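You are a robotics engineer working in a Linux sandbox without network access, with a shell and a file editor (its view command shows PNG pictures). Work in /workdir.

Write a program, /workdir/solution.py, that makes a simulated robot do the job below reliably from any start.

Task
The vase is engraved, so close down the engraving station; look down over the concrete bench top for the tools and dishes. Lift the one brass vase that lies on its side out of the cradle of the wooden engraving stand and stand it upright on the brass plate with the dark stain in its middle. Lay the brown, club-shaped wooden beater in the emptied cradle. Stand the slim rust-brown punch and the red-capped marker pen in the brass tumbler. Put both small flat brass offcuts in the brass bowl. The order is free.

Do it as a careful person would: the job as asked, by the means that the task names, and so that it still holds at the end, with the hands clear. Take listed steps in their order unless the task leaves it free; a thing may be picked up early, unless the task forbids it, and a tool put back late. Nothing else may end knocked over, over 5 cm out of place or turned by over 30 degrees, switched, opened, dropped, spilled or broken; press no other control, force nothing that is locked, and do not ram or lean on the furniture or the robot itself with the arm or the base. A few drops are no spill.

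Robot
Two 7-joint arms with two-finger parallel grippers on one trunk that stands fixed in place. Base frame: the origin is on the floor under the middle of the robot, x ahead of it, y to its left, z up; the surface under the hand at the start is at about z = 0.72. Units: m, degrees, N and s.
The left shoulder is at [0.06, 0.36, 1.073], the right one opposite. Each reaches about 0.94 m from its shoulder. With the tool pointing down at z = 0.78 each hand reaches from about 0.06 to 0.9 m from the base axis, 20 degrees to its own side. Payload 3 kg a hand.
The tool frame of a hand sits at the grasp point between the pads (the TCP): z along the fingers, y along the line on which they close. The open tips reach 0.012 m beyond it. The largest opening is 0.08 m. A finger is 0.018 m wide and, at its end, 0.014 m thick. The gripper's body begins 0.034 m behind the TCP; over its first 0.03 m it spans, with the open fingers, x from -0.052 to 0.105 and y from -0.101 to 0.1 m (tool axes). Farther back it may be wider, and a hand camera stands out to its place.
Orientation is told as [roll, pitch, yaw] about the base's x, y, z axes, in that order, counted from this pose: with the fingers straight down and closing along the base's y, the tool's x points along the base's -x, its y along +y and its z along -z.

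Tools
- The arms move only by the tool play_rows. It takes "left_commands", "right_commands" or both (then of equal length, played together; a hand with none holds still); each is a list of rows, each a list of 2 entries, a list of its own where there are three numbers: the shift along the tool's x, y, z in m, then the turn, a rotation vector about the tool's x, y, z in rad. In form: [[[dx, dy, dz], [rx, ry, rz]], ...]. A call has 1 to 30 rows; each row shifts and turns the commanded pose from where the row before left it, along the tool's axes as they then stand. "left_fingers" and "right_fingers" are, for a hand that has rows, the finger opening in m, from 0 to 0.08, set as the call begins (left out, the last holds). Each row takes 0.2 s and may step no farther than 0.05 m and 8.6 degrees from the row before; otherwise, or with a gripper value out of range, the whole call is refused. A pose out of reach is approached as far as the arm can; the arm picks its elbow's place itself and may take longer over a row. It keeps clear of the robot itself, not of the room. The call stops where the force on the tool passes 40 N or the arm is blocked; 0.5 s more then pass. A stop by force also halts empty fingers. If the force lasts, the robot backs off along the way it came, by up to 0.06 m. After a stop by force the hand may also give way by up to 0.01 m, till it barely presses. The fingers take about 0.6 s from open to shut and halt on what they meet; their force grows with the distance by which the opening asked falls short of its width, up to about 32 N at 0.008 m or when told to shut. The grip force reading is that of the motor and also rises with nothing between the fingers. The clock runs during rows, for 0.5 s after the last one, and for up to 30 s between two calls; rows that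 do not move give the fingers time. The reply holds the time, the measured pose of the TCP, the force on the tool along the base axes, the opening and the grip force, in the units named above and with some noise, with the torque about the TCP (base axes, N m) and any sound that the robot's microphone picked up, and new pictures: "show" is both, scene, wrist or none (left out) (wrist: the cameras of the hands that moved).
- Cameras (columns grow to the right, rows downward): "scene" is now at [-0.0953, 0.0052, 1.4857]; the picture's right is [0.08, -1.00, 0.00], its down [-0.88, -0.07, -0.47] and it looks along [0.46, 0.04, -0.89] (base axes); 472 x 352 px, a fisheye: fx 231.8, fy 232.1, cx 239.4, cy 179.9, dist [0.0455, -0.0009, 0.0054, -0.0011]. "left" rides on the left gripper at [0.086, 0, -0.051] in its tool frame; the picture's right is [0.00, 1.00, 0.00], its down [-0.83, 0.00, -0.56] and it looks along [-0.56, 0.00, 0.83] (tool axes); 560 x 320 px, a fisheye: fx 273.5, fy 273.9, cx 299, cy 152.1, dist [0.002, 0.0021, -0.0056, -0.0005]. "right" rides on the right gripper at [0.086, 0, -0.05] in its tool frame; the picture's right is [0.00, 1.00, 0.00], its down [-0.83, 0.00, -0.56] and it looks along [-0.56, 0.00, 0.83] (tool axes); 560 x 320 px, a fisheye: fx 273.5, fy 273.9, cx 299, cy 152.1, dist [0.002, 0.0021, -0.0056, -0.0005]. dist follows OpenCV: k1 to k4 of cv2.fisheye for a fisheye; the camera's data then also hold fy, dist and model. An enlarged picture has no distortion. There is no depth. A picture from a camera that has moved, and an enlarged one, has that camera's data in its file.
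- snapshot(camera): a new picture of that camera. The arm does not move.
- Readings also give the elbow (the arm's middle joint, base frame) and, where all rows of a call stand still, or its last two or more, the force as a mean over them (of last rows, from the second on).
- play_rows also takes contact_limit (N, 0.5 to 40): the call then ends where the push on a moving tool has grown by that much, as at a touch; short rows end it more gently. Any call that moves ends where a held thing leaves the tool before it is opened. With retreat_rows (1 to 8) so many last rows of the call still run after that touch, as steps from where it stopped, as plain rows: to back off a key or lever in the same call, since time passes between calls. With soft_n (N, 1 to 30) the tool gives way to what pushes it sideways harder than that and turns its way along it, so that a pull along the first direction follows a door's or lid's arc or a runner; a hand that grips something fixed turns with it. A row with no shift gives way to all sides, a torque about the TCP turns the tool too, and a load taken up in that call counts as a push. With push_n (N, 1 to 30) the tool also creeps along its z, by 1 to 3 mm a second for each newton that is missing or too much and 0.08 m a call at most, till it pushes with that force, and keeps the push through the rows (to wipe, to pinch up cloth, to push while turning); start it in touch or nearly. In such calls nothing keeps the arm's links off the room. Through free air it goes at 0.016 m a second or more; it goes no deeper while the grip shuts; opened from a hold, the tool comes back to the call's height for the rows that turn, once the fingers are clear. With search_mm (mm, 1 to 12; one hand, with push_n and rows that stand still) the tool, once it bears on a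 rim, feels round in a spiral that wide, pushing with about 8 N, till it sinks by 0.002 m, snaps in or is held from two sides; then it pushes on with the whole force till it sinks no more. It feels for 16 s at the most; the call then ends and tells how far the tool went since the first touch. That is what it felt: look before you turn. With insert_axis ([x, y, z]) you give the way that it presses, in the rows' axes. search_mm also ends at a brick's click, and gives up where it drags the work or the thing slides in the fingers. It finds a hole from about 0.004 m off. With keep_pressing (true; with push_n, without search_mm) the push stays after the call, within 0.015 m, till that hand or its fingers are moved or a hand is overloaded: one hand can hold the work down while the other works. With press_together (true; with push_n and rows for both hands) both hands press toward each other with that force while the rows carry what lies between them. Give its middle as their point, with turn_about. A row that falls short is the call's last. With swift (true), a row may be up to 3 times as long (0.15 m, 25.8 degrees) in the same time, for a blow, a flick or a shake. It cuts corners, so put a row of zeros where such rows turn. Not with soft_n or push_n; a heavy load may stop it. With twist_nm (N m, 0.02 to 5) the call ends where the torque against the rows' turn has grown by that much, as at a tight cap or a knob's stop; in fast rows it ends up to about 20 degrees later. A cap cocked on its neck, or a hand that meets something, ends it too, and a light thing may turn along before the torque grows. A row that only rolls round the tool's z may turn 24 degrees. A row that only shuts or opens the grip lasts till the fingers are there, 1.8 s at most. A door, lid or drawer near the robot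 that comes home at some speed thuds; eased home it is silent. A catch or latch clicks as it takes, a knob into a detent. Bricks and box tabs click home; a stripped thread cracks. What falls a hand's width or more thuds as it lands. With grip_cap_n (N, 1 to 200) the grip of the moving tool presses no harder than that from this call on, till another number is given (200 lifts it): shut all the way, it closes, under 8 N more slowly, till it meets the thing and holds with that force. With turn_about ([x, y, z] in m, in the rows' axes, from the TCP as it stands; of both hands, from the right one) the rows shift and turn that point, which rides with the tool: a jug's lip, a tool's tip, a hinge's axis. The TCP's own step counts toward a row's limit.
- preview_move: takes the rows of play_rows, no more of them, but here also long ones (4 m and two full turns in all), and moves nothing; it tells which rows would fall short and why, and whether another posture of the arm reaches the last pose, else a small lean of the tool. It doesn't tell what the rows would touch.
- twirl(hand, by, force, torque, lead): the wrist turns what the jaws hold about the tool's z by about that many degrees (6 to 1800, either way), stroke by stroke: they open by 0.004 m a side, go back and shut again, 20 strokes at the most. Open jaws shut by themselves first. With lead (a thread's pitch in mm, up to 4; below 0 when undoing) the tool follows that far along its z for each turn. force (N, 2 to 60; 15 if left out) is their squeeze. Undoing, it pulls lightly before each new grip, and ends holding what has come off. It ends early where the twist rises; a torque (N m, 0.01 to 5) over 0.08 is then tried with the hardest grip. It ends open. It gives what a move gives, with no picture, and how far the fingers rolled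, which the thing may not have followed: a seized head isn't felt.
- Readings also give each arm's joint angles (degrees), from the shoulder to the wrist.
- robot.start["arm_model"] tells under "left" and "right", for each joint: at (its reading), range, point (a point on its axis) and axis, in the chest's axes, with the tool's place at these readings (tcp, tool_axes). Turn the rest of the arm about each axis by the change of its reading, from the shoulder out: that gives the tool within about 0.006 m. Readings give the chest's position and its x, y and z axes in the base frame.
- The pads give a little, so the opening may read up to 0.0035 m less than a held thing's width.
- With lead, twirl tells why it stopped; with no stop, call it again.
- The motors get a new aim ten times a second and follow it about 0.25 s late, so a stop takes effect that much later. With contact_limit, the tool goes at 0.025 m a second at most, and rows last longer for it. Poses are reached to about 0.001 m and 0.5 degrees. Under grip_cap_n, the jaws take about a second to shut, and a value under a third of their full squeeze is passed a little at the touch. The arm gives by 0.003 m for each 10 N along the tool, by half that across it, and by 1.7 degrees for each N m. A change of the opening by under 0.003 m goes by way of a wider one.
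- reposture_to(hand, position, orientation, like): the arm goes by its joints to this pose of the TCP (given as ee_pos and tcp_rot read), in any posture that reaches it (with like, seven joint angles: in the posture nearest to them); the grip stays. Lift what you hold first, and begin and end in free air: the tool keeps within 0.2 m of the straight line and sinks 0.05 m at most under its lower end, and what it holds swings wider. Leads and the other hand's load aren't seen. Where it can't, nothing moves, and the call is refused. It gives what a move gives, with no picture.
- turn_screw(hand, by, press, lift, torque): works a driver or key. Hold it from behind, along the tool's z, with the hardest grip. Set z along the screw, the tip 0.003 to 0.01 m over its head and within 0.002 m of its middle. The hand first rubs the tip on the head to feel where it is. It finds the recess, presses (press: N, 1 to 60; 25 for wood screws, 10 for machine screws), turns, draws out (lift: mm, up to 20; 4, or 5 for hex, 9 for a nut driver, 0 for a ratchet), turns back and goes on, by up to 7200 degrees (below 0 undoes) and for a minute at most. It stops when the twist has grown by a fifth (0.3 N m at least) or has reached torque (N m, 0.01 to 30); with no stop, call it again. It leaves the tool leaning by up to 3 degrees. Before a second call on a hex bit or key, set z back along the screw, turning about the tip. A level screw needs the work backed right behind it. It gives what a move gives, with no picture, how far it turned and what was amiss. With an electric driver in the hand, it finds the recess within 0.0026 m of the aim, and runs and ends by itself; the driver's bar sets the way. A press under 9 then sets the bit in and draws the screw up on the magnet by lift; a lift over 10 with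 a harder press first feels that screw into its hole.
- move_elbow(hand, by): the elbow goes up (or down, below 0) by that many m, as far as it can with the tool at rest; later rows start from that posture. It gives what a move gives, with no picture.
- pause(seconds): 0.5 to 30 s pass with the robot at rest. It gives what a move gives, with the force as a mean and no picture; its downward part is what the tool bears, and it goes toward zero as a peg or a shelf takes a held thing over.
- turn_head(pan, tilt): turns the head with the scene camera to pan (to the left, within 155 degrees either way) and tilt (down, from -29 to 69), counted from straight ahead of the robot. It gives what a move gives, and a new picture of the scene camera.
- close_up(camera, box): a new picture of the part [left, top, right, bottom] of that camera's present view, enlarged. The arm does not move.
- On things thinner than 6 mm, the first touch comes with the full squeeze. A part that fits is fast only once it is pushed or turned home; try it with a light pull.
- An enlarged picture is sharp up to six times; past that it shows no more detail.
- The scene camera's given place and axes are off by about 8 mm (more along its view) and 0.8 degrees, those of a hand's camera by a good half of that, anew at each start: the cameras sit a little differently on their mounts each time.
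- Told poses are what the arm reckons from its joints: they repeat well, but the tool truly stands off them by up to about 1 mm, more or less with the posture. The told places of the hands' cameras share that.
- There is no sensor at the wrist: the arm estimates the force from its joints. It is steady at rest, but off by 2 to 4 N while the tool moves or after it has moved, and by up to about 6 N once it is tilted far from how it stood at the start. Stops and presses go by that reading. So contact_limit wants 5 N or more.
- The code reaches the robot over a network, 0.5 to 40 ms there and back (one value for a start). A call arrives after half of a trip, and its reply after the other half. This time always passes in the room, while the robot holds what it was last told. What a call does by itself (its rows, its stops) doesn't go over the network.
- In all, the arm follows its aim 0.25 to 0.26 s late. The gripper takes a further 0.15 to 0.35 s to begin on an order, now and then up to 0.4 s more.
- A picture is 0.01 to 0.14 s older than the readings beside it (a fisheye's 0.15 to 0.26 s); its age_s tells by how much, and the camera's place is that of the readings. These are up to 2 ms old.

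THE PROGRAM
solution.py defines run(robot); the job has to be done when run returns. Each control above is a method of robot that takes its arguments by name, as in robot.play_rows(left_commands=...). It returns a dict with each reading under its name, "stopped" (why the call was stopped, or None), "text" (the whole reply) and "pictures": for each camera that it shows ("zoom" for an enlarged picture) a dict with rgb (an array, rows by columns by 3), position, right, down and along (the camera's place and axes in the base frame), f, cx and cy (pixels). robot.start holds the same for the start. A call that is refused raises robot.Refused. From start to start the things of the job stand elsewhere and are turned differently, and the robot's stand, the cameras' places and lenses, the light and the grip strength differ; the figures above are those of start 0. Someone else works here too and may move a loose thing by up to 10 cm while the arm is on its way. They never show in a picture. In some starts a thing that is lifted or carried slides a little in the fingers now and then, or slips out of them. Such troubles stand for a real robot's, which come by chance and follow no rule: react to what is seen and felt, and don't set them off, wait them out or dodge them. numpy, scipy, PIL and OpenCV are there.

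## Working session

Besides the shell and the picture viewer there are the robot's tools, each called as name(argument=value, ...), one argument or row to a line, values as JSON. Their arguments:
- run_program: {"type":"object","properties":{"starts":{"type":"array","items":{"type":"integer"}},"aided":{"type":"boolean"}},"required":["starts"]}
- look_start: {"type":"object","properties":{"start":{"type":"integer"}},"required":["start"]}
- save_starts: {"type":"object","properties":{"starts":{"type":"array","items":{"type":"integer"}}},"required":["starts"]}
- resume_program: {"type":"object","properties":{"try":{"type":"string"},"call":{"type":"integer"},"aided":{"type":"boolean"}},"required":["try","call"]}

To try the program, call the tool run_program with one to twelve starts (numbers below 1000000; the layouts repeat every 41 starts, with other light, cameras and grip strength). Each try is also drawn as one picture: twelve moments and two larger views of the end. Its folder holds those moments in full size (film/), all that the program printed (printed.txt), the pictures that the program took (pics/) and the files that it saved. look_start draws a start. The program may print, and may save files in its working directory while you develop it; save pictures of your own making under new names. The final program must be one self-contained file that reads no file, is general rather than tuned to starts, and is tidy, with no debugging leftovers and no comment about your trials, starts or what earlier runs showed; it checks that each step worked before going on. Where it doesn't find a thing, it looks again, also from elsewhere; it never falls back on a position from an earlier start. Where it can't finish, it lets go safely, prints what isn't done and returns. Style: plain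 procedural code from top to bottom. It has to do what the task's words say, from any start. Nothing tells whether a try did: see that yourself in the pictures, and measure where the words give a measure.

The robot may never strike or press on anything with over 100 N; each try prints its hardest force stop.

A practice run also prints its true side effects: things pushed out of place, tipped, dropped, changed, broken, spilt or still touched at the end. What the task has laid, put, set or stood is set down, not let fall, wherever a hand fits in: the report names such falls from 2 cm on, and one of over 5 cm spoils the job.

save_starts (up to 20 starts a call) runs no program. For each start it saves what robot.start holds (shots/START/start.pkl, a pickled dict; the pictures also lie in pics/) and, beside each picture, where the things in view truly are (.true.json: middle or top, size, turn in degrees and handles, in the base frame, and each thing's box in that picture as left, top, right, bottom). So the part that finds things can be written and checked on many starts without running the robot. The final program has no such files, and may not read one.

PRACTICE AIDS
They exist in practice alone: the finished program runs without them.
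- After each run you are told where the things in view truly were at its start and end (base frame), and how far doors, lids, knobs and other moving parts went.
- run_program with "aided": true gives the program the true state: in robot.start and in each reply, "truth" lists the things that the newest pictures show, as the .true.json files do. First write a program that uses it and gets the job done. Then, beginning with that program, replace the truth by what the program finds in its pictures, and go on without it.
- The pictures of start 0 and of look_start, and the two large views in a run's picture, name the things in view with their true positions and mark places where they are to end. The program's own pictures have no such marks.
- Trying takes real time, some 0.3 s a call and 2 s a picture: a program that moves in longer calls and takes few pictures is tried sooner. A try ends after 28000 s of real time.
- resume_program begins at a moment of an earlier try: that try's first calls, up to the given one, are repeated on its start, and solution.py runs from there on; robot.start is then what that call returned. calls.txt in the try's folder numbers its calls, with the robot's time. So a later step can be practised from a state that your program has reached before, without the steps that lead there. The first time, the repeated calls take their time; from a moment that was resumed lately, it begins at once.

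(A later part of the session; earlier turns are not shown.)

run_program(
  starts=[380443,107615,375085,470093,177883,472647,228588,877233,154511,471348],
)

```text
start 380443: the program ran to its end; ended at 539 s after 270 calls; force stops 0; side effects: none; picture: runs/047_start380443/film.png
truly, at the start (base frame, m): unfinished brass vase middle [0.777, 0.211, 1.067], turned -77.0 degrees; tarnished brass plate middle [0.47, -0.02, 0.73], turned -90.0 degrees; wooden beater middle [0.459, 0.43, 0.736], turned -6.0 degrees; stand cradle top [0.777, 0.21, 1.03], turned -77.0 degrees; marker pen middle [0.215, 0.136, 0.729], turned -96.0 degrees; brass tumbler middle [0.335, 0.289, 0.768], turned 3.0 degrees; engraving stand middle [0.782, 0.207, 0.889], turned -90.0 degrees; engraving punch middle [0.291, 0.158, 0.724], turned -91.0 degrees; brass offcut middle [0.284, 0.034, 0.724], turned 123.0 degrees; brass bowl middle [0.258, -0.247, 0.745], turned -134.0 degrees; brass offcut middle [0.345, -0.402, 0.724], turned -150.0 degrees; rail nut middle [0.734, 0.13, 1.019], turned to 0.0 degrees (shut 0.0, open 1440.0)
truly, at the end (base frame, m): unfinished brass vase middle [0.469, -0.022, 0.875], turned 43.0 degrees; tarnished brass plate middle [0.47, -0.02, 0.73], turned -90.0 degrees; wooden beater middle [0.774, 0.209, 1.061], turned -167.0 degrees; stand cradle top [0.777, 0.21, 1.03], turned -77.0 degrees; marker pen middle [0.34, 0.28, 0.791], turned 31.0 degrees; brass tumbler middle [0.335, 0.289, 0.768], turned 3.0 degrees; engraving stand middle [0.782, 0.207, 0.889], turned -90.0 degrees; brass offcut middle [0.257, -0.247, 0.739], turned 56.0 degrees; brass bowl middle [0.258, -0.247, 0.745], turned -134.0 degrees; finished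 brass vase middle [0.437, 0.731, 0.878], turned -65.0 degrees
truly, parts that move: rail nut turns from 0 (shut) to 1440 (open) degrees: 0 at the start, 0 to 0 on the way, 0 at the end; washer slides from 0 (shut) to 6 (open) mm: -0 at the start, -0 to -0 on the way, 0 at the end; rail nut turns from 0 (shut) to 1440 (open) degrees: 0 at the start, 0 to 0 on the way, 0 at the end; rail nut turns from 0 (shut) to 1440 (open) degrees: 0 at the start, 0 to 0 on the way, 0 at the end

start 107615: the program ran to its end; ended at 472 s after 238 calls; force stops 0; side effects: none; picture: runs/047_start107615/film.png
truly, at the start (base frame, m): unfinished brass vase middle [0.777, 0.11, 1.067], turned -77.0 degrees; tarnished brass plate middle [0.47, -0.12, 0.73], turned -90.0 degrees; wooden beater middle [0.43, 0.29, 0.736], turned 0.0 degrees; stand cradle top [0.777, 0.11, 1.03], turned -77.0 degrees; marker pen middle [0.302, 0.227, 0.729], turned -165.0 degrees; brass tumbler middle [0.445, 0.106, 0.768], turned -163.0 degrees; engraving stand middle [0.782, 0.107, 0.889], turned -90.0 degrees; engraving punch middle [0.291, 0.057, 0.724], turned -91.0 degrees; brass offcut middle [0.215, 0.041, 0.724], turned -111.0 degrees; brass bowl middle [0.338, -0.465, 0.745], turned 104.0 degrees; brass offcut middle [0.44, -0.347, 0.724], turned -124.0 degrees; rail nut middle [0.734, 0.03, 1.019], turned to 0.0 degrees (shut 0.0, open 1440.0)
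truly, at the end (base frame, m): unfinished brass vase middle [0.472, -0.121, 0.875], turned -118.0 degrees; tarnished brass plate middle [0.47, -0.12, 0.73], turned -90.0 degrees; wooden beater middle [0.769, 0.108, 1.062], turned 13.0 degrees; stand cradle top [0.777, 0.11, 1.03], turned -77.0 degrees; marker pen middle [0.435, 0.111, 0.791], turned 81.0 degrees; brass tumbler middle [0.445, 0.106, 0.768], turned -163.0 degrees; engraving stand middle [0.782, 0.107, 0.889], turned -90.0 degrees; engraving punch middle [0.464, 0.101, 0.78], turned -173.0 degrees; brass offcut middle [0.336, -0.467, 0.739], turned -178.0 degrees; brass bowl middle [0.338, -0.465, 0.745], turned 104.0 degrees; brass offcut middle [0.336, -0.463, 0.731], turned 147.0 degrees; finished brass vase middle [0.437, 0.631, 0.878], turned -65.0 degrees
truly, parts that move: rail nut turns from 0 (shut) to 1440 (open) degrees: 0 at the start, 0 to 0 on the way, 0 at the end; washer slides from 0 (shut) to 6 (open) mm: -0 at the start, -0 to -0 on the way, 0 at the end; rail nut turns from 0 (shut) to 1440 (open) degrees: 0 at the start, 0 to 0 on the way, 0 at the end; rail nut turns from 0 (shut) to 1440 (open) degrees: 0 at the start, 0 to 0 on the way, 0 at the end

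start 375085: the program ran to its end; ended at 486 s after 243 calls; force stops 0; side effects: none; picture: runs/047_start375085/film.png
truly, at the start (base frame, m): unfinished brass vase middle [0.827, 0.11, 1.067], turned -77.0 degrees; tarnished brass plate middle [0.505, -0.193, 0.73], turned 167.0 degrees; wooden beater middle [0.474, 0.265, 0.736], turned 40.0 degrees; stand cradle top [0.827, 0.11, 1.03], turned -77.0 degrees; marker pen middle [0.291, 0.24, 0.729], turned 89.0 degrees; brass tumbler middle [0.419, 0.004, 0.768], turned 20.0 degrees; engraving stand middle [0.832, 0.107, 0.889], turned -90.0 degrees; engraving punch middle [0.341, 0.057, 0.724], turned -91.0 degrees; brass offcut middle [0.29, -0.075, 0.724], turned -76.0 degrees; brass bowl middle [0.302, -0.253, 0.745], turned 102.0 degrees; brass offcut middle [0.348, -0.423, 0.724], turned -108.0 degrees; rail nut middle [0.784, 0.03, 1.019], turned to 0.0 degrees (shut 0.0, open 1440.0)
truly, at the end (base frame, m): unfinished brass vase middle [0.503, -0.193, 0.875], turned 36.0 degrees; tarnished brass plate middle [0.505, -0.193, 0.73], turned 167.0 degrees; wooden beater middle [0.824, 0.108, 1.061], turned 13.0 degrees; stand cradle top [0.827, 0.11, 1.03], turned -77.0 degrees; marker pen middle [0.43, -0.013, 0.792], turned 115.0 degrees; brass tumbler middle [0.419, 0.004, 0.768], turned 20.0 degrees; engraving stand middle [0.832, 0.107, 0.889], turned -90.0 degrees; brass offcut middle [0.303, -0.253, 0.74], turned -119.0 degrees; brass bowl middle [0.302, -0.253, 0.745], turned 102.0 degrees; finished brass vase middle [0.487, 0.631, 0.878], turned -65.0 degrees
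truly, parts that move: rail nut turns from 0 (shut) to 1440 (open) degrees: 0 at the start, 0 to 0 on the way, 0 at the end; washer slides from 0 (shut) to 6 (open) mm: -0 at the start, -0 to -0 on the way, 0 at the end; rail nut turns from 0 (shut) to 1440 (open) degrees: 0 at the start, 0 to 0 on the way, 0 at the end; rail nut turns from 0 (shut) to 1440 (open) degrees: 0 at the start, 0 to 0 on the way, 0 at the end

start 470093: the program ran to its end; ended at 499 s after 250 calls; force stops 0; side effects: none; picture: runs/047_start470093/film.png
truly, at the start (base frame, m): unfinished brass vase middle [0.877, 0.211, 1.067], turned -77.0 degrees; tarnished brass plate middle [0.565, -0.158, 0.73], turned 94.0 degrees; wooden beater middle [0.613, 0.408, 0.736], turned 168.0 degrees; stand cradle top [0.877, 0.21, 1.03], turned -77.0 degrees; marker pen middle [0.36, 0.327, 0.729], turned 177.0 degrees; brass tumbler middle [0.535, 0.161, 0.768], turned -68.0 degrees; engraving stand middle [0.882, 0.207, 0.889], turned -90.0 degrees; engraving punch middle [0.391, 0.158, 0.724], turned -91.0 degrees; brass offcut middle [0.346, -0.283, 0.724], turned 29.0 degrees; brass bowl middle [0.371, -0.066, 0.745], turned 108.0 degrees; brass offcut middle [0.444, -0.31, 0.724], turned 39.0 degrees
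truly, at the end (base frame, m): unfinished brass vase middle [0.562, -0.159, 0.875], turned 20.0 degrees; tarnished brass plate middle [0.565, -0.158, 0.73], turned 94.0 degrees; wooden beater middle [0.859, 0.205, 1.065], turned -167.0 degrees; stand cradle top [0.877, 0.21, 1.03], turned -77.0 degrees; marker pen middle [0.521, 0.144, 0.792], turned 32.0 degrees; brass tumbler middle [0.535, 0.161, 0.768], turned -68.0 degrees; engraving stand middle [0.882, 0.207, 0.889], turned -90.0 degrees; brass offcut middle [0.373, -0.064, 0.74], turned 30.0 degrees; brass bowl middle [0.371, -0.066, 0.745], turned 108.0 degrees
truly, parts that move: washer slides from 0 (shut) to 6 (open) mm: -0 at the start, -0 to -0 on the way, 0 at the end; rail nut turns from 0 (shut) to 1440 (open) degrees: 0 at the start, 0 to 0 on the way, 0 at the end; rail nut turns from 0 (shut) to 1440 (open) degrees: 0 at the start, 0 to 0 on the way, 0 at the end; rail nut turns from 0 (shut) to 1440 (open) degrees: 0 at the start, 0 to 0 on the way, 0 at the end; rail nut turns from 0 (shut) to 1440 (open) degrees: 0 at the start, 0 to 0 on the way, 0 at the end

start 177883: the program ran to its end; ended at 552 s after 272 calls; force stops 0; side effects: none; picture: runs/047_start177883/film.png
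truly, at the start (base frame, m): unfinished brass vase middle [0.777, 0.11, 1.067], turned -77.0 degrees; tarnished brass plate middle [0.455, -0.199, 0.73], turned -46.0 degrees; wooden beater middle [0.529, 0.297, 0.736], turned 13.0 degrees; stand cradle top [0.777, 0.11, 1.03], turned -77.0 degrees; marker pen middle [0.248, 0.239, 0.729], turned -174.0 degrees; brass tumbler middle [0.414, 0.174, 0.768], turned -66.0 degrees; engraving stand middle [0.782, 0.107, 0.889], turned -90.0 degrees; engraving punch middle [0.291, 0.057, 0.724], turned -91.0 degrees; brass offcut middle [0.347, 0.024, 0.724], turned -58.0 degrees; brass bowl middle [0.349, -0.507, 0.745], turned -49.0 degrees; brass offcut middle [0.246, -0.245, 0.724], turned -128.0 degrees; rail nut middle [0.734, 0.03, 1.019], turned to 0.0 degrees (shut 0.0, open 1440.0)
truly, at the end (base frame, m): unfinished brass vase middle [0.453, -0.195, 0.875], turned -98.0 degrees; tarnished brass plate middle [0.455, -0.199, 0.73], turned -46.0 degrees; wooden beater middle [0.779, 0.11, 1.06], turned 13.0 degrees; stand cradle top [0.777, 0.11, 1.03], turned -77.0 degrees; marker pen middle [0.412, 0.153, 0.792], turned -97.0 degrees; brass tumbler middle [0.414, 0.174, 0.768], turned -66.0 degrees; engraving stand middle [0.782, 0.107, 0.889], turned -90.0 degrees; brass offcut middle [0.343, -0.51, 0.738], turned -177.0 degrees; brass bowl middle [0.349, -0.507, 0.745], turned -49.0 degrees; brass offcut middle [0.352, -0.509, 0.731], turned 164.0 degrees; finished brass vase middle [0.437, 0.631, 0.878], turned -65.0 degrees
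truly, parts that move: rail nut turns from 0 (shut) to 1440 (open) degrees: 0 at the start, 0 to 0 on the way, 0 at the end; washer slides from 0 (shut) to 6 (open) mm: -0 at the start, -0 to -0 on the way, -0 at the end; rail nut turns from 0 (shut) to 1440 (open) degrees: 0 at the start, 0 to 0 on the way, 0 at the end; rail nut turns from 0 (shut) to 1440 (open) degrees: 0 at the start, 0 to 0 on the way, 0 at the end
the pen is not in the fingers

start 472647: the program ran to its end; ended at 585 s after 280 calls; force stops 0; side effects: none; picture: runs/047_start472647/film.png
truly, at the start (base frame, m): unfinished brass vase middle [0.777, 0.411, 1.067], turned -77.0 degrees; tarnished brass plate middle [0.474, 0.099, 0.73], turned 9.0 degrees; wooden beater middle [0.352, 0.551, 0.736], turned 175.0 degrees; stand cradle top [0.777, 0.41, 1.03], turned -77.0 degrees; marker pen middle [0.395, 0.32, 0.729], turned 156.0 degrees; brass tumbler middle [0.422, 0.443, 0.768], turned -43.0 degrees; engraving stand middle [0.782, 0.407, 0.889], turned -90.0 degrees; engraving punch middle [0.291, 0.358, 0.724], turned -91.0 degrees; brass offcut middle [0.221, 0.136, 0.724], turned -161.0 degrees; brass bowl middle [0.243, -0.114, 0.745], turned -169.0 degrees; brass offcut middle [0.345, -0.131, 0.724], turned 86.0 degrees; rail nut middle [0.734, 0.33, 1.019], turned to 0.0 degrees (shut 0.0, open 1440.0)
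truly, at the end (base frame, m): unfinished brass vase middle [0.478, 0.098, 0.875], turned -149.0 degrees; tarnished brass plate middle [0.474, 0.099, 0.73], turned 9.0 degrees; wooden beater middle [0.781, 0.41, 1.06], turned -167.0 degrees; stand cradle top [0.777, 0.41, 1.03], turned -77.0 degrees; marker pen middle [0.422, 0.458, 0.791], turned -66.0 degrees; brass tumbler middle [0.422, 0.443, 0.768], turned -43.0 degrees; engraving stand middle [0.782, 0.407, 0.889], turned -90.0 degrees; brass bowl middle [0.243, -0.114, 0.745], turned -169.0 degrees; brass offcut middle [0.243, -0.114, 0.736], turned 52.0 degrees
truly, parts that move: rail nut turns from 0 (shut) to 1440 (open) degrees: 0 at the start, 0 to 0 on the way, 0 at the end; washer slides from 0 (shut) to 6 (open) mm: -0 at the start, -0 to -0 on the way, 0 at the end; rail nut turns from 0 (shut) to 1440 (open) degrees: 0 at the start, 0 to 0 on the way, 0 at the end; rail nut turns from 0 (shut) to 1440 (open) degrees: 0 at the start, 0 to 0 on the way, 0 at the end; rail nut turns from 0 (shut) to 1440 (open) degrees: 0 at the start, 0 to 0 on the way, 0 at the end

start 228588: the program ran to its end; ended at 546 s after 271 calls; force stops 0; side effects: none; picture: runs/047_start228588/film.png
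truly, at the start (base frame, m): unfinished brass vase middle [0.827, -0.04, 1.067], turned -77.0 degrees; tarnished brass plate middle [0.52, -0.27, 0.73], turned -90.0 degrees; wooden beater middle [0.36, 0.138, 0.736], turned 0.0 degrees; stand cradle top [0.827, -0.04, 1.03], turned -77.0 degrees; marker pen middle [0.29, -0.003, 0.729], turned 83.0 degrees; brass tumbler middle [0.479, -0.086, 0.768], turned -107.0 degrees; engraving stand middle [0.832, -0.043, 0.889], turned -90.0 degrees; engraving punch middle [0.341, -0.093, 0.724], turned -91.0 degrees; brass offcut middle [0.349, -0.261, 0.724], turned -167.0 degrees; brass bowl middle [0.349, -0.631, 0.745], turned 40.0 degrees; brass offcut middle [0.406, -0.506, 0.724], turned 38.0 degrees
truly, at the end (base frame, m): unfinished brass vase middle [0.522, -0.269, 0.875], turned -122.0 degrees; tarnished brass plate middle [0.52, -0.27, 0.73], turned -90.0 degrees; wooden beater middle [0.823, -0.042, 1.061], turned 13.0 degrees; marker pen middle [0.477, -0.106, 0.792], turned 76.0 degrees; brass tumbler middle [0.479, -0.086, 0.768], turned -107.0 degrees; engraving stand middle [0.832, -0.043, 0.889], turned -90.0 degrees; engraving punch middle [0.486, -0.067, 0.78], turned -123.0 degrees; brass offcut middle [0.354, -0.632, 0.74], turned 155.0 degrees; brass bowl middle [0.349, -0.631, 0.745], turned 40.0 degrees; brass offcut middle [0.348, -0.63, 0.733], turned -17.0 degrees; big brass vase middle [0.447, 0.676, 0.917], turned -75.0 degrees
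truly, parts that move: rail nut turns from 0 (shut) to 1440 (open) degrees: 0 at the start, 0 to 0 on the way, 0 at the end; washer slides from 0 (shut) to 6 (open) mm: -0 at the start, -0 to -0 on the way, -0 at the end; rail nut turns from 0 (shut) to 1440 (open) degrees: 0 at the start, 0 to 0 on the way, 0 at the end; rail nut turns from 0 (shut) to 1440 (open) degrees: 0 at the start, 0 to 0 on the way, 0 at the end
the pen is not in the fingers

start 877233: the program ran to its end; ended at 483 s after 243 calls; force stops 0; side effects: none; picture: runs/047_start877233/film.png
truly, at the start (base frame, m): unfinished brass vase middle [0.777, 0.11, 1.067], turned -77.0 degrees; tarnished brass plate middle [0.47, -0.12, 0.73], turned -90.0 degrees; wooden beater middle [0.458, 0.291, 0.736], turned -179.0 degrees; stand cradle top [0.777, 0.11, 1.03], turned -77.0 degrees; marker pen middle [0.231, 0.186, 0.729], turned -105.0 degrees; brass tumbler middle [0.357, 0.192, 0.768], turned 117.0 degrees; engraving stand middle [0.782, 0.107, 0.889], turned -90.0 degrees; engraving punch middle [0.291, 0.057, 0.724], turned -91.0 degrees; brass offcut middle [0.242, -0.065, 0.724], turned 47.0 degrees; brass bowl middle [0.255, -0.271, 0.745], turned -140.0 degrees; brass offcut middle [0.295, -0.42, 0.724], turned 104.0 degrees; rail nut middle [0.734, 0.03, 1.019], turned to 0.0 degrees (shut 0.0, open 1440.0)
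truly, at the end (base frame, m): unfinished brass vase middle [0.471, -0.123, 0.875], turned -111.0 degrees; tarnished brass plate middle [0.47, -0.12, 0.73], turned -90.0 degrees; wooden beater middle [0.763, 0.106, 1.064], turned -167.0 degrees; stand cradle top [0.777, 0.11, 1.03], turned -77.0 degrees; marker pen middle [0.363, 0.177, 0.791], turned 14.0 degrees; brass tumbler middle [0.357, 0.192, 0.768], turned 117.0 degrees; engraving stand middle [0.782, 0.107, 0.889], turned -90.0 degrees; brass offcut middle [0.255, -0.27, 0.739], turned 46.0 degrees; brass bowl middle [0.255, -0.271, 0.745], turned -140.0 degrees; brass offcut middle [0.253, -0.272, 0.731], turned -153.0 degrees; finished brass vase middle [0.437, 0.631, 0.878], turned -65.0 degrees
truly, parts that move: rail nut turns from 0 (shut) to 1440 (open) degrees: 0 at the start, 0 to 0 on the way, 0 at the end; washer slides from 0 (shut) to 6 (open) mm: -0 at the start, -0 to -0 on the way, -0 at the end; rail nut turns from 0 (shut) to 1440 (open) degrees: 0 at the start, 0 to 0 on the way, 0 at the end; rail nut turns from 0 (shut) to 1440 (open) degrees: 0 at the start, 0 to 0 on the way, 0 at the end

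start 154511: the program ran to its end; ended at 499 s after 251 calls; force stops 0; side effects: none; picture: runs/047_start154511/film.png
truly, at the start (base frame, m): unfinished brass vase middle [0.777, 0.211, 1.067], turned -77.0 degrees; tarnished brass plate middle [0.423, 0.045, 0.73], turned 6.0 degrees; wooden beater middle [0.43, 0.39, 0.736], turned 0.0 degrees; stand cradle top [0.777, 0.21, 1.03], turned -77.0 degrees; marker pen middle [0.336, 0.241, 0.729], turned 103.0 degrees; brass tumbler middle [0.436, 0.25, 0.768], turned -37.0 degrees; engraving stand middle [0.782, 0.207, 0.889], turned -90.0 degrees; engraving punch middle [0.291, 0.158, 0.724], turned -91.0 degrees; brass offcut middle [0.249, 0.019, 0.724], turned -53.0 degrees; brass bowl middle [0.298, -0.314, 0.745], turned 152.0 degrees; brass offcut middle [0.455, -0.243, 0.724], turned -48.0 degrees; rail nut middle [0.734, 0.13, 1.019], turned to 0.0 degrees (shut 0.0, open 1440.0)
truly, at the end (base frame, m): unfinished brass vase middle [0.425, 0.044, 0.875], turned -158.0 degrees; tarnished brass plate middle [0.423, 0.045, 0.73], turned 6.0 degrees; wooden beater middle [0.779, 0.21, 1.06], turned 13.0 degrees; stand cradle top [0.777, 0.21, 1.03], turned -77.0 degrees; marker pen middle [0.432, 0.228, 0.792], turned 75.0 degrees; brass tumbler middle [0.436, 0.25, 0.768], turned -37.0 degrees; engraving stand middle [0.782, 0.207, 0.889], turned -90.0 degrees; brass offcut middle [0.296, -0.313, 0.74], turned 173.0 degrees; brass bowl middle [0.298, -0.314, 0.745], turned 152.0 degrees; brass offcut middle [0.299, -0.314, 0.732], turned -9.0 degrees; finished brass vase middle [0.437, 0.731, 0.878], turned -65.0 degrees
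truly, parts that move: rail nut turns from 0 (shut) to 1440 (open) degrees: 0 at the start, 0 to 0 on the way, 0 at the end; washer slides from 0 (shut) to 6 (open) mm: -0 at the start, -0 to -0 on the way, -0 at the end; rail nut turns from 0 (shut) to 1440 (open) degrees: 0 at the start, 0 to 0 on the way, 0 at the end; rail nut turns from 0 (shut) to 1440 (open) degrees: 0 at the start, 0 to 0 on the way, 0 at the end; rail nut turns from 0 (shut) to 1440 (open) degrees: 0 at the start, 0 to 0 on the way, 0 at the end

start 471348: the program ran to its end; ended at 479 s after 245 calls; force stops 0; side effects: none; picture: runs/047_start471348/film.png
truly, at the start (base frame, m): unfinished brass vase middle [0.827, 0.16, 1.067], turned -77.0 degrees; tarnished brass plate middle [0.52, -0.07, 0.73], turned -90.0 degrees; wooden beater middle [0.574, 0.389, 0.736], turned 177.0 degrees; stand cradle top [0.827, 0.16, 1.03], turned -77.0 degrees; marker pen middle [0.455, 0.275, 0.729], turned 162.0 degrees; brass tumbler middle [0.279, 0.107, 0.768], turned -83.0 degrees; engraving stand middle [0.832, 0.157, 0.889], turned -90.0 degrees; engraving punch middle [0.341, 0.107, 0.724], turned -91.0 degrees; brass offcut middle [0.294, -0.127, 0.724], turned 122.0 degrees; brass bowl middle [0.329, -0.279, 0.745], turned 100.0 degrees; brass offcut middle [0.471, -0.322, 0.724], turned 17.0 degrees; rail nut middle [0.784, 0.08, 1.019], turned to 0.0 degrees (shut 0.0, open 1440.0)
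truly, at the end (base frame, m): unfinished brass vase middle [0.517, -0.071, 0.875], turned 42.0 degrees; tarnished brass plate middle [0.52, -0.07, 0.73], turned -90.0 degrees; wooden beater middle [0.816, 0.157, 1.063], turned -167.0 degrees; marker pen middle [0.292, 0.105, 0.791], turned 146.0 degrees; brass tumbler middle [0.279, 0.107, 0.768], turned -83.0 degrees; engraving stand middle [0.832, 0.157, 0.889], turned -90.0 degrees; brass offcut middle [0.33, -0.28, 0.739], turned 80.0 degrees; brass bowl middle [0.329, -0.279, 0.745], turned 100.0 degrees; finished brass vase middle [0.487, 0.681, 0.878], turned -65.0 degrees
truly, parts that move: rail nut turns from 0 (shut) to 1440 (open) degrees: 0 at the start, 0 to 0 on the way, 0 at the end; washer slides from 0 (shut) to 6 (open) mm: -0 at the start, -0 to -0 on the way, -0 at the end; rail nut turns from 0 (shut) to 1440 (open) degrees: 0 at the start, 0 to 0 on the way, 0 at the end; rail nut turns from 0 (shut) to 1440 (open) degrees: 0 at the start, 0 to 0 on the way, 0 at the end
```

```bash
cd /workdir; python tools/endcheck.py 047 380443:.335,.289,.258,-.247 107615:.445,.106,.338,-.465 375085:.419,.004,.302,-.253 470093:.535,.161,.371,-.066 177883:.414,.174,.349,-.507 472647:.422,.443,.243,-.114 228588:.479,-.086,.349,-.631 877233:.357,.192,.255,-.271 154511:.436,.25,.298,-.314 471348:.279,.107,.329,-.279
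```

```text
(no output)
```

View /tmp/a.png

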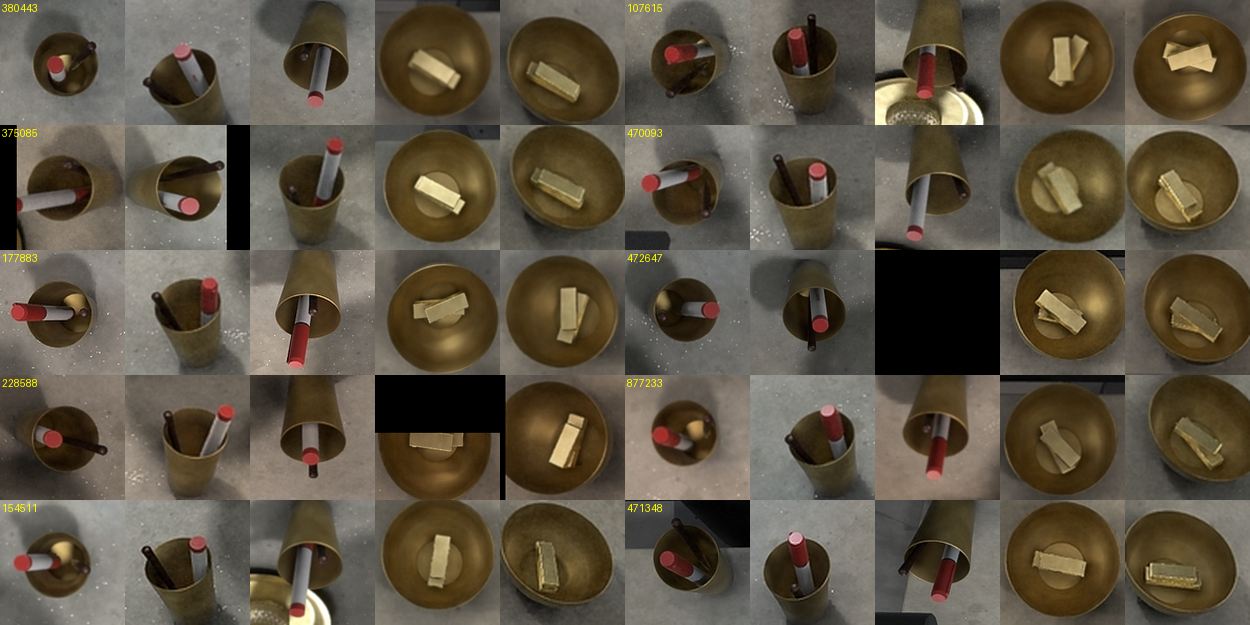

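```bash
cd /workdir; cmp solution.py dev/final_046.py && echo same
```

```text
same
```

run_program(
  starts=[358671,706103,846100,649557,891128,419143,806526,854839,491424,833434],
)

```text
start 358671: the program ran to its end; ended at 541 s after 266 calls; force stops 0; side effects: none; picture: runs/048_start358671/film.png
truly, at the start (base frame, m): unfinished brass vase middle [0.777, 0.111, 1.067], turned -77.0 degrees; tarnished brass plate middle [0.5, -0.161, 0.73], turned 175.0 degrees; wooden beater middle [0.43, 0.29, 0.736], turned 0.0 degrees; stand cradle top [0.777, 0.11, 1.03], turned -77.0 degrees; marker pen middle [0.2, 0.155, 0.729], turned -89.0 degrees; brass tumbler middle [0.376, 0.097, 0.768], turned -166.0 degrees; engraving stand middle [0.782, 0.107, 0.889], turned -90.0 degrees; engraving punch middle [0.291, 0.058, 0.724], turned -91.0 degrees; brass offcut middle [0.398, -0.334, 0.724], turned 93.0 degrees; brass bowl middle [0.241, -0.256, 0.745], turned 11.0 degrees; brass offcut middle [0.37, -0.442, 0.724], turned 78.0 degrees; rail nut middle [0.734, 0.03, 1.019], turned to 0.0 degrees (shut 0.0, open 1440.0)
truly, at the end (base frame, m): unfinished brass vase middle [0.5, -0.158, 0.875], turned -117.0 degrees; tarnished brass plate middle [0.5, -0.161, 0.73], turned 175.0 degrees; wooden beater middle [0.757, 0.105, 1.064], turned 13.0 degrees; stand cradle top [0.777, 0.11, 1.03], turned -77.0 degrees; marker pen middle [0.384, 0.077, 0.792], turned -70.0 degrees; brass tumbler middle [0.376, 0.097, 0.768], turned -166.0 degrees; engraving stand middle [0.782, 0.107, 0.889], turned -90.0 degrees; engraving punch middle [0.37, 0.115, 0.78], turned -56.0 degrees; brass offcut middle [0.238, -0.258, 0.738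], turned 80.0 degrees; brass bowl middle [0.241, -0.256, 0.745], turned 11.0 degrees; finished brass vase middle [0.437, 0.631, 0.878], turned -65.0 degrees
truly, parts that move: rail nut turns from 0 (shut) to 1440 (open) degrees: 0 at the start, 0 to 0 on the way, 0 at the end; rail nut turns from 0 (shut) to 1440 (open) degrees: 0 at the start, 0 to 0 on the way, 0 at the end; washer slides from 0 (shut) to 6 (open) mm: -0 at the start, -0 to -0 on the way, -0 at the end; rail nut turns from 0 (shut) to 1440 (open) degrees: 0 at the start, 0 to 0 on the way, 0 at the end

start 706103: the program ran to its end; ended at 557 s after 279 calls; force stops 0; side effects: none; picture: runs/048_start706103/film.png
truly, at the start (base frame, m): unfinished brass vase middle [0.827, 0.26, 1.067], turned -77.0 degrees; tarnished brass plate middle [0.566, -0.034, 0.73], turned -15.0 degrees; wooden beater middle [0.538, 0.457, 0.736], turned 161.0 degrees; stand cradle top [0.827, 0.26, 1.03], turned -77.0 degrees; marker pen middle [0.281, 0.222, 0.729], turned -76.0 degrees; brass tumbler middle [0.45, 0.314, 0.768], turned 121.0 degrees; engraving stand middle [0.832, 0.257, 0.889], turned -90.0 degrees; engraving punch middle [0.341, 0.207, 0.724], turned -91.0 degrees; brass offcut middle [0.346, -0.034, 0.724], turned 170.0 degrees; brass bowl middle [0.301, -0.172, 0.745], turned 68.0 degrees; brass offcut middle [0.449, -0.331, 0.724], turned -79.0 degrees; rail nut middle [0.784, 0.18, 1.019], turned to 0.0 degrees (shut 0.0, open 1440.0)
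truly, at the end (base frame, m): unfinished brass vase middle [0.565, -0.036, 0.875], turned 61.0 degrees; tarnished brass plate middle [0.566, -0.034, 0.73], turned -15.0 degrees; wooden beater middle [0.833, 0.261, 1.059], turned -167.0 degrees; marker pen middle [0.452, 0.334, 0.792], turned 84.0 degrees; brass tumbler middle [0.45, 0.314, 0.768], turned 121.0 degrees; engraving stand middle [0.832, 0.257, 0.889], turned -90.0 degrees; brass offcut middle [0.301, -0.17, 0.739], turned 90.0 degrees; brass bowl middle [0.301, -0.172, 0.745], turned 68.0 degrees
truly, parts that move: rail nut turns from 0 (shut) to 1440 (open) degrees: 0 at the start, 0 to 0 on the way, 0 at the end; washer slides from 0 (shut) to 6 (open) mm: -0 at the start, -0 to -0 on the way, -0 at the end; rail nut turns from 0 (shut) to 1440 (open) degrees: 0 at the start, 0 to 0 on the way, 0 at the end; rail nut turns from 0 (shut) to 1440 (open) degrees: 0 at the start, 0 to 0 on the way, 0 at the end

start 846100: the program ran to its end; ended at 503 s after 269 calls; force stops 0; side effects: none; picture: runs/048_start846100/film.png
truly, at the start (base frame, m): unfinished brass vase middle [0.827, 0.06, 1.067], turned -77.0 degrees; tarnished brass plate middle [0.501, -0.257, 0.73], turned -103.0 degrees; wooden beater middle [0.667, 0.331, 0.736], turned -95.0 degrees; stand cradle top [0.827, 0.06, 1.03], turned -77.0 degrees; marker pen middle [0.501, 0.087, 0.729], turned 57.0 degrees; brass tumbler middle [0.381, 0.146, 0.768], turned 90.0 degrees; engraving stand middle [0.832, 0.057, 0.889], turned -90.0 degrees; engraving punch middle [0.341, 0.007, 0.724], turned -91.0 degrees; brass offcut middle [0.278, -0.158, 0.724], turned 174.0 degrees; brass bowl middle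 [0.301, -0.35, 0.745], turned 79.0 degrees; brass offcut middle [0.32, -0.492, 0.724], turned 97.0 degrees; rail nut middle [0.784, -0.02, 1.019], turned to 0.0 degrees (shut 0.0, open 1440.0)
truly, at the end (base frame, m): unfinished brass vase middle [0.502, -0.259, 0.875], turned -110.0 degrees; tarnished brass plate middle [0.501, -0.257, 0.73], turned -103.0 degrees; wooden beater middle [0.808, 0.055, 1.064], turned 13.0 degrees; stand cradle top [0.827, 0.06, 1.03], turned -77.0 degrees; marker pen middle [0.388, 0.136, 0.791], turned -118.0 degrees; brass tumbler middle [0.381, 0.146, 0.768], turned 90.0 degrees; engraving stand middle [0.832, 0.057, 0.889], turned -90.0 degrees; engraving punch middle [0.371, 0.163, 0.78], turned -83.0 degrees; brass offcut middle [0.302, -0.35, 0.74], turned -172.0 degrees; brass bowl middle [0.301, -0.35, 0.745], turned 79.0 degrees; brass offcut middle [0.3, -0.351, 0.732], turned -178.0 degrees; finished brass vase middle [0.487, 0.581, 0.878], turned -65.0 degrees; big brass vase middle [0.447, 0.776, 0.917], turned -75.0 degrees
truly, parts that move: rail nut turns from 0 (shut) to 1440 (open) degrees: 0 at the start, 0 to 0 on the way, 0 at the end; washer slides from 0 (shut) to 6 (open) mm: -0 at the start, -0 to -0 on the way, -0 at the end; rail nut turns from 0 (shut) to 1440 (open) degrees: 0 at the start, 0 to 0 on the way, 0 at the end; rail nut turns from 0 (shut) to 1440 (open) degrees: 0 at the start, 0 to 0 on the way, 0 at the end

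start 649557: the program ran to its end; ended at 536 s after 277 calls; force stops 0; side effects: none; picture: runs/048_start649557/film.png
truly, at the start (base frame, m): unfinished brass vase middle [0.777, 0.111, 1.067], turned -77.0 degrees; tarnished brass plate middle [0.47, -0.12, 0.73], turned -90.0 degrees; wooden beater middle [0.473, 0.352, 0.736], turned 178.0 degrees; stand cradle top [0.777, 0.11, 1.03], turned -77.0 degrees; marker pen middle [0.305, 0.19, 0.729], turned -9.0 degrees; brass tumbler middle [0.447, 0.07, 0.768], turned 164.0 degrees; engraving stand middle [0.782, 0.107, 0.889], turned -90.0 degrees; engraving punch middle [0.291, 0.058, 0.724], turned -91.0 degrees; brass offcut middle [0.212, 0.002, 0.724], turned 9.0 degrees; brass bowl middle [0.257, -0.252, 0.745], turned -20.0 degrees; brass offcut middle [0.419, -0.425, 0.724], turned -152.0 degrees; rail nut middle [0.734, 0.03, 1.019], turned to 0.0 degrees (shut 0.0, open 1440.0)
truly, at the end (base frame, m): unfinished brass vase middle [0.468, -0.114, 0.875], turned -112.0 degrees; tarnished brass plate middle [0.47, -0.12, 0.73], turned -90.0 degrees; wooden beater middle [0.778, 0.109, 1.06], turned 13.0 degrees; stand cradle top [0.777, 0.11, 1.03], turned -77.0 degrees; marker pen middle [0.435, 0.074, 0.791], turned 83.0 degrees; brass tumbler middle [0.447, 0.07, 0.768], turned 164.0 degrees; engraving stand middle [0.782, 0.107, 0.889], turned -90.0 degrees; brass offcut middle [0.256, -0.253, 0.739], turned -84.0 degrees; brass bowl middle [0.257, -0.252, 0.745], turned -20.0 degrees; finished brass vase middle [0.437, 0.631, 0.878], turned -65.0 degrees
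truly, parts that move: rail nut turns from 0 (shut) to 1440 (open) degrees: 0 at the start, 0 to 0 on the way, 0 at the end; washer slides from 0 (shut) to 6 (open) mm: -0 at the start, -0 to -0 on the way, -0 at the end; rail nut turns from 0 (shut) to 1440 (open) degrees: 0 at the start, 0 to 0 on the way, 0 at the end; rail nut turns from 0 (shut) to 1440 (open) degrees: 0 at the start, 0 to 0 on the way, 0 at the end

start 891128: the program ran to its end; ended at 502 s after 246 calls; force stops 0; side effects: none; picture: runs/048_start891128/film.png
truly, at the start (base frame, m): unfinished brass vase middle [0.777, 0.21, 1.067], turned -77.0 degrees; tarnished brass plate middle [0.476, -0.117, 0.73], turned 10.0 degrees; wooden beater middle [0.43, 0.39, 0.736], turned 0.0 degrees; stand cradle top [0.777, 0.21, 1.03], turned -77.0 degrees; marker pen middle [0.379, 0.314, 0.729], turned 0.0 degrees; brass tumbler middle [0.224, 0.274, 0.768], turned -84.0 degrees; engraving stand middle [0.782, 0.207, 0.889], turned -90.0 degrees; engraving punch middle [0.291, 0.157, 0.724], turned -91.0 degrees; brass offcut middle [0.266, -0.117, 0.724], turned 158.0 degrees; brass bowl middle [0.263, -0.273, 0.745], turned -134.0 degrees; brass offcut middle [0.382, -0.39, 0.724], turned 68.0 degrees; rail nut middle [0.734, 0.13, 1.019], turned to 0.0 degrees (shut 0.0, open 1440.0)
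truly, at the end (base frame, m): unfinished brass vase middle [0.474, -0.119, 0.875], turned 36.0 degrees; tarnished brass plate middle [0.476, -0.117, 0.73], turned 10.0 degrees; wooden beater middle [0.781, 0.21, 1.06], turned -167.0 degrees; stand cradle top [0.777, 0.21, 1.03], turned -77.0 degrees; marker pen middle [0.208, 0.269, 0.791], turned 158.0 degrees; brass tumbler middle [0.224, 0.274, 0.768], turned -84.0 degrees; engraving stand middle [0.782, 0.207, 0.889], turned -90.0 degrees; engraving punch middle [0.206, 0.283, 0.78], turned -28.0 degrees; brass offcut middle [0.262, -0.273, 0.739], turned 66.0 degrees; brass bowl middle [0.263, -0.274, 0.745], turned -134.0 degrees; brass offcut middle [0.262, -0.276, 0.731], turned 61.0 degrees; finished brass vase middle [0.437, 0.731, 0.878], turned -65.0 degrees
truly, parts that move: rail nut turns from 0 (shut) to 1440 (open) degrees: 0 at the start, 0 to 0 on the way, 0 at the end; washer slides from 0 (shut) to 6 (open) mm: -0 at the start, -0 to -0 on the way, -0 at the end; rail nut turns from 0 (shut) to 1440 (open) degrees: 0 at the start, 0 to 0 on the way, 0 at the end; rail nut turns from 0 (shut) to 1440 (open) degrees: 0 at the start, 0 to 0 on the way, 0 at the end

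start 419143: the program ran to its end; ended at 556 s after 273 calls; force stops 0; side effects: none; picture: runs/048_start419143/film.png
truly, at the start (base frame, m): unfinished brass vase middle [0.827, 0.16, 1.067], turned -77.0 degrees; tarnished brass plate middle [0.475, -0.037, 0.73], turned 80.0 degrees; wooden beater middle [0.48, 0.34, 0.736], turned 0.0 degrees; stand cradle top [0.827, 0.16, 1.03], turned -77.0 degrees; marker pen middle [0.329, 0.256, 0.729], turned 152.0 degrees; brass tumbler middle [0.456, 0.202, 0.768], turned 91.0 degrees; engraving stand middle [0.832, 0.157, 0.889], turned -90.0 degrees; engraving punch middle [0.341, 0.107, 0.724], turned -91.0 degrees; brass offcut middle [0.329, -0.059, 0.724], turned 61.0 degrees; brass bowl middle [0.302, -0.323, 0.745], turned -10.0 degrees; brass offcut middle [0.477, -0.228, 0.724], turned 175.0 degrees
truly, at the end (base frame, m): unfinished brass vase middle [0.472, -0.04, 0.875], turned 26.0 degrees; tarnished brass plate middle [0.475, -0.037, 0.73], turned 80.0 degrees; wooden beater middle [0.829, 0.159, 1.06], turned 12.0 degrees; stand cradle top [0.827, 0.16, 1.03], turned -77.0 degrees; marker pen middle [0.46, 0.181, 0.792], turned -81.0 degrees; brass tumbler middle [0.456, 0.202, 0.768], turned 91.0 degrees; engraving stand middle [0.832, 0.157, 0.889], turned -90.0 degrees; brass offcut middle [0.301, -0.323, 0.74], turned -22.0 degrees; brass bowl middle [0.302, -0.323, 0.745], turned -10.0 degrees; brass offcut middle [0.3, -0.322, 0.732], turned 157.0 degrees; finished brass vase middle [0.487, 0.681, 0.878], turned -65.0 degrees
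truly, parts that move: rail nut turns from 0 (shut) to 1440 (open) degrees: 0 at the start, 0 to 0 on the way, 0 at the end; washer slides from 0 (shut) to 6 (open) mm: -0 at the start, -0 to -0 on the way, -0 at the end; rail nut turns from 0 (shut) to 1440 (open) degrees: 0 at the start, 0 to 0 on the way, 0 at the end; rail nut turns from 0 (shut) to 1440 (open) degrees: 0 at the start, 0 to 0 on the way, 0 at the end

start 806526: the program ran to its end; ended at 566 s after 279 calls; force stops 0; side effects: none; picture: runs/048_start806526/film.png
truly, at the start (base frame, m): unfinished brass vase middle [0.777, 0.41, 1.067], turned -77.0 degrees; tarnished brass plate middle [0.47, 0.18, 0.73], turned -90.0 degrees; wooden beater middle [0.525, 0.581, 0.736], turned 4.0 degrees; stand cradle top [0.777, 0.41, 1.03], turned -77.0 degrees; marker pen middle [0.321, 0.513, 0.729], turned 27.0 degrees; brass tumbler middle [0.408, 0.402, 0.768], turned -129.0 degrees; engraving stand middle [0.782, 0.407, 0.889], turned -90.0 degrees; engraving punch middle [0.291, 0.357, 0.724], turned -91.0 degrees; brass offcut middle [0.227, -0.02, 0.724], turned -124.0 degrees; brass bowl middle [0.351, -0.19, 0.745], turned -129.0 degrees; brass offcut middle [0.435, 0.035, 0.724], turned -40.0 degrees; rail nut middle [0.734, 0.33, 1.019], turned to 0.0 degrees (shut 0.0, open 1440.0)
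truly, at the end (base frame, m): unfinished brass vase middle [0.472, 0.18, 0.875], turned -133.0 degrees; tarnished brass plate middle [0.47, 0.18, 0.73], turned -90.0 degrees; wooden beater middle [0.774, 0.409, 1.061], turned 13.0 degrees; stand cradle top [0.777, 0.41, 1.03], turned -77.0 degrees; marker pen middle [0.405, 0.382, 0.792], turned -87.0 degrees; brass tumbler middle [0.408, 0.402, 0.768], turned -129.0 degrees; engraving stand middle [0.782, 0.407, 0.889], turned -90.0 degrees; engraving punch middle [0.412, 0.422, 0.78], turned -103.0 degrees; brass offcut middle [0.35, -0.189, 0.74], turned -66.0 degrees; brass bowl middle [0.351, -0.19, 0.745], turned -129.0 degrees
truly, parts that move: rail nut turns from 0 (shut) to 1440 (open) degrees: 0 at the start, 0 to 0 on the way, 0 at the end; washer slides from 0 (shut) to 6 (open) mm: -0 at the start, -0 to -0 on the way, -0 at the end; rail nut turns from 0 (shut) to 1440 (open) degrees: 0 at the start, 0 to 0 on the way, 0 at the end; rail nut turns from 0 (shut) to 1440 (open) degrees: 0 at the start, 0 to 0 on the way, 0 at the end

start 854839: the program ran to its end; ended at 531 s after 267 calls; force stops 0; side effects: none; picture: runs/048_start854839/film.png
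truly, at the start (base frame, m): unfinished brass vase middle [0.777, 0.11, 1.067], turned -77.0 degrees; tarnished brass plate middle [0.492, -0.18, 0.73], turned 106.0 degrees; wooden beater middle [0.533, 0.29, 0.736], turned 177.0 degrees; stand cradle top [0.777, 0.11, 1.03], turned -77.0 degrees; marker pen middle [0.27, 0.17, 0.729], turned -90.0 degrees; brass tumbler middle [0.35, 0.187, 0.768], turned 69.0 degrees; engraving stand middle [0.782, 0.107, 0.889], turned -90.0 degrees; engraving punch middle [0.291, 0.057, 0.724], turned -91.0 degrees; brass offcut middle [0.364, 0.026, 0.724], turned -60.0 degrees; brass bowl middle [0.263, -0.284, 0.745], turned 105.0 degrees; brass offcut middle [0.332, -0.442, 0.724], turned -101.0 degrees; rail nut middle [0.734, 0.03, 1.019], turned to 0.0 degrees (shut 0.0, open 1440.0)
truly, at the end (base frame, m): unfinished brass vase middle [0.492, -0.181, 0.875], turned -112.0 degrees; tarnished brass plate middle [0.492, -0.18, 0.73], turned 106.0 degrees; wooden beater middle [0.76, 0.102, 1.064], turned -166.0 degrees; stand cradle top [0.777, 0.11, 1.03], turned -77.0 degrees; marker pen middle [0.354, 0.172, 0.791], turned 19.0 degrees; brass tumbler middle [0.35, 0.187, 0.768], turned 69.0 degrees; engraving stand middle [0.782, 0.107, 0.889], turned -90.0 degrees; brass offcut middle [0.263, -0.283, 0.74], turned -88.0 degrees; brass bowl middle [0.264, -0.285, 0.745], turned 103.0 degrees; brass offcut middle [0.266, -0.287, 0.733], turned -79.0 degrees; finished brass vase middle [0.437, 0.631, 0.878], turned -65.0 degrees
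truly, parts that move: rail nut turns from 0 (shut) to 1440 (open) degrees: 0 at the start, 0 to 0 on the way, 0 at the end; washer slides from 0 (shut) to 6 (open) mm: -0 at the start, -0 to -0 on the way, -0 at the end; rail nut turns from 0 (shut) to 1440 (open) degrees: 0 at the start, 0 to 0 on the way, 0 at the end; rail nut turns from 0 (shut) to 1440 (open) degrees: 0 at the start, 0 to 0 on the way, 0 at the end

start 491424: the program ran to its end; ended at 522 s after 270 calls; force stops 0; side effects: none; picture: runs/048_start491424/film.png
truly, at the start (base frame, m): unfinished brass vase middle [0.777, 0.21, 1.067], turned -77.0 degrees; tarnished brass plate middle [0.508, -0.057, 0.73], turned -3.0 degrees; wooden beater middle [0.515, 0.415, 0.736], turned -163.0 degrees; stand cradle top [0.777, 0.21, 1.03], turned -77.0 degrees; marker pen middle [0.344, 0.241, 0.729], turned 84.0 degrees; brass tumbler middle [0.259, 0.28, 0.768], turned -23.0 degrees; engraving stand middle [0.782, 0.207, 0.889], turned -90.0 degrees; engraving punch middle [0.291, 0.157, 0.724], turned -91.0 degrees; brass offcut middle [0.317, -0.107, 0.724], turned 68.0 degrees; brass bowl middle [0.257, -0.244, 0.745], turned -116.0 degrees; brass offcut middle [0.384, -0.387, 0.724], turned 49.0 degrees; rail nut middle [0.734, 0.13, 1.019], turned to 0.0 degrees (shut 0.0, open 1440.0)
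truly, at the end (base frame, m): unfinished brass vase middle [0.506, -0.062, 0.875], turned 77.0 degrees; tarnished brass plate middle [0.508, -0.057, 0.73], turned -3.0 degrees; wooden beater middle [0.78, 0.209, 1.06], turned -166.0 degrees; marker pen middle [0.274, 0.265, 0.792], turned 124.0 degrees; brass tumbler middle [0.259, 0.28, 0.768], turned -23.0 degrees; engraving stand middle [0.782, 0.207, 0.889], turned -90.0 degrees; brass offcut middle [0.255, -0.243, 0.739], turned 26.0 degrees; brass bowl middle [0.257, -0.244, 0.745], turned -116.0 degrees; brass offcut middle [0.259, -0.243, 0.731], turned 27.0 degrees; finished brass vase middle [0.437, 0.731, 0.878], turned -65.0 degrees
truly, parts that move: rail nut turns from 0 (shut) to 1440 (open) degrees: 0 at the start, 0 to 0 on the way, 0 at the end; washer slides from 0 (shut) to 6 (open) mm: -0 at the start, -0 to -0 on the way, -0 at the end; rail nut turns from 0 (shut) to 1440 (open) degrees: 0 at the start, 0 to 0 on the way, 0 at the end; rail nut turns from 0 (shut) to 1440 (open) degrees: 0 at the start, 0 to 0 on the way, 0 at the end

start 833434: the program ran to its end; ended at 779 s after 354 calls; force stops 0; side effects: none; picture: runs/048_start833434/film.png
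truly, at the start (base frame, m): unfinished brass vase middle [0.777, 0.311, 1.067], turned -77.0 degrees; tarnished brass plate middle [0.532, 0.054, 0.73], turned 170.0 degrees; wooden beater middle [0.492, 0.335, 0.736], turned -81.0 degrees; stand cradle top [0.777, 0.31, 1.03], turned -77.0 degrees; marker pen middle [0.334, 0.435, 0.729], turned 6.0 degrees; brass tumbler middle [0.394, 0.35, 0.768], turned -94.0 degrees; engraving stand middle [0.782, 0.307, 0.889], turned -90.0 degrees; engraving punch middle [0.291, 0.258, 0.724], turned -91.0 degrees; brass offcut middle [0.227, 0.142, 0.724], turned -88.0 degrees; brass bowl middle [0.253, -0.062, 0.745], turned -119.0 degrees; brass offcut middle [0.297, -0.28, 0.724], turned 146.0 degrees; rail nut middle [0.734, 0.23, 1.019], turned to 0.0 degrees (shut 0.0, open 1440.0)
truly, at the end (base frame, m): unfinished brass vase middle [0.534, 0.055, 0.875], turned -160.0 degrees; tarnished brass plate middle [0.532, 0.054, 0.73], turned 171.0 degrees; wooden beater middle [0.78, 0.31, 1.059], turned 13.0 degrees; stand cradle top [0.777, 0.31, 1.03], turned -77.0 degrees; marker pen middle [0.397, 0.329, 0.792], turned 98.0 degrees; brass tumbler middle [0.394, 0.35, 0.768], turned -94.0 degrees; engraving stand middle [0.782, 0.307, 0.889], turned -90.0 degrees; engraving punch middle [0.389, 0.37, 0.78], turned -93.0 degrees; brass offcut middle [0.255, -0.064, 0.74], turned -64.0 degrees; brass bowl middle [0.253, -0.062, 0.745], turned -119.0 degrees
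truly, parts that move: rail nut turns from 0 (shut) to 1440 (open) degrees: 0 at the start, 0 to 0 on the way, 0 at the end; washer slides from 0 (shut) to 6 (open) mm: -0 at the start, -0 to -0 on the way, -0 at the end; rail nut turns from 0 (shut) to 1440 (open) degrees: 0 at the start, 0 to 0 on the way, 0 at the end; rail nut turns from 0 (shut) to 1440 (open) degrees: 0 at the start, 0 to 0 on the way, 0 at the end
```

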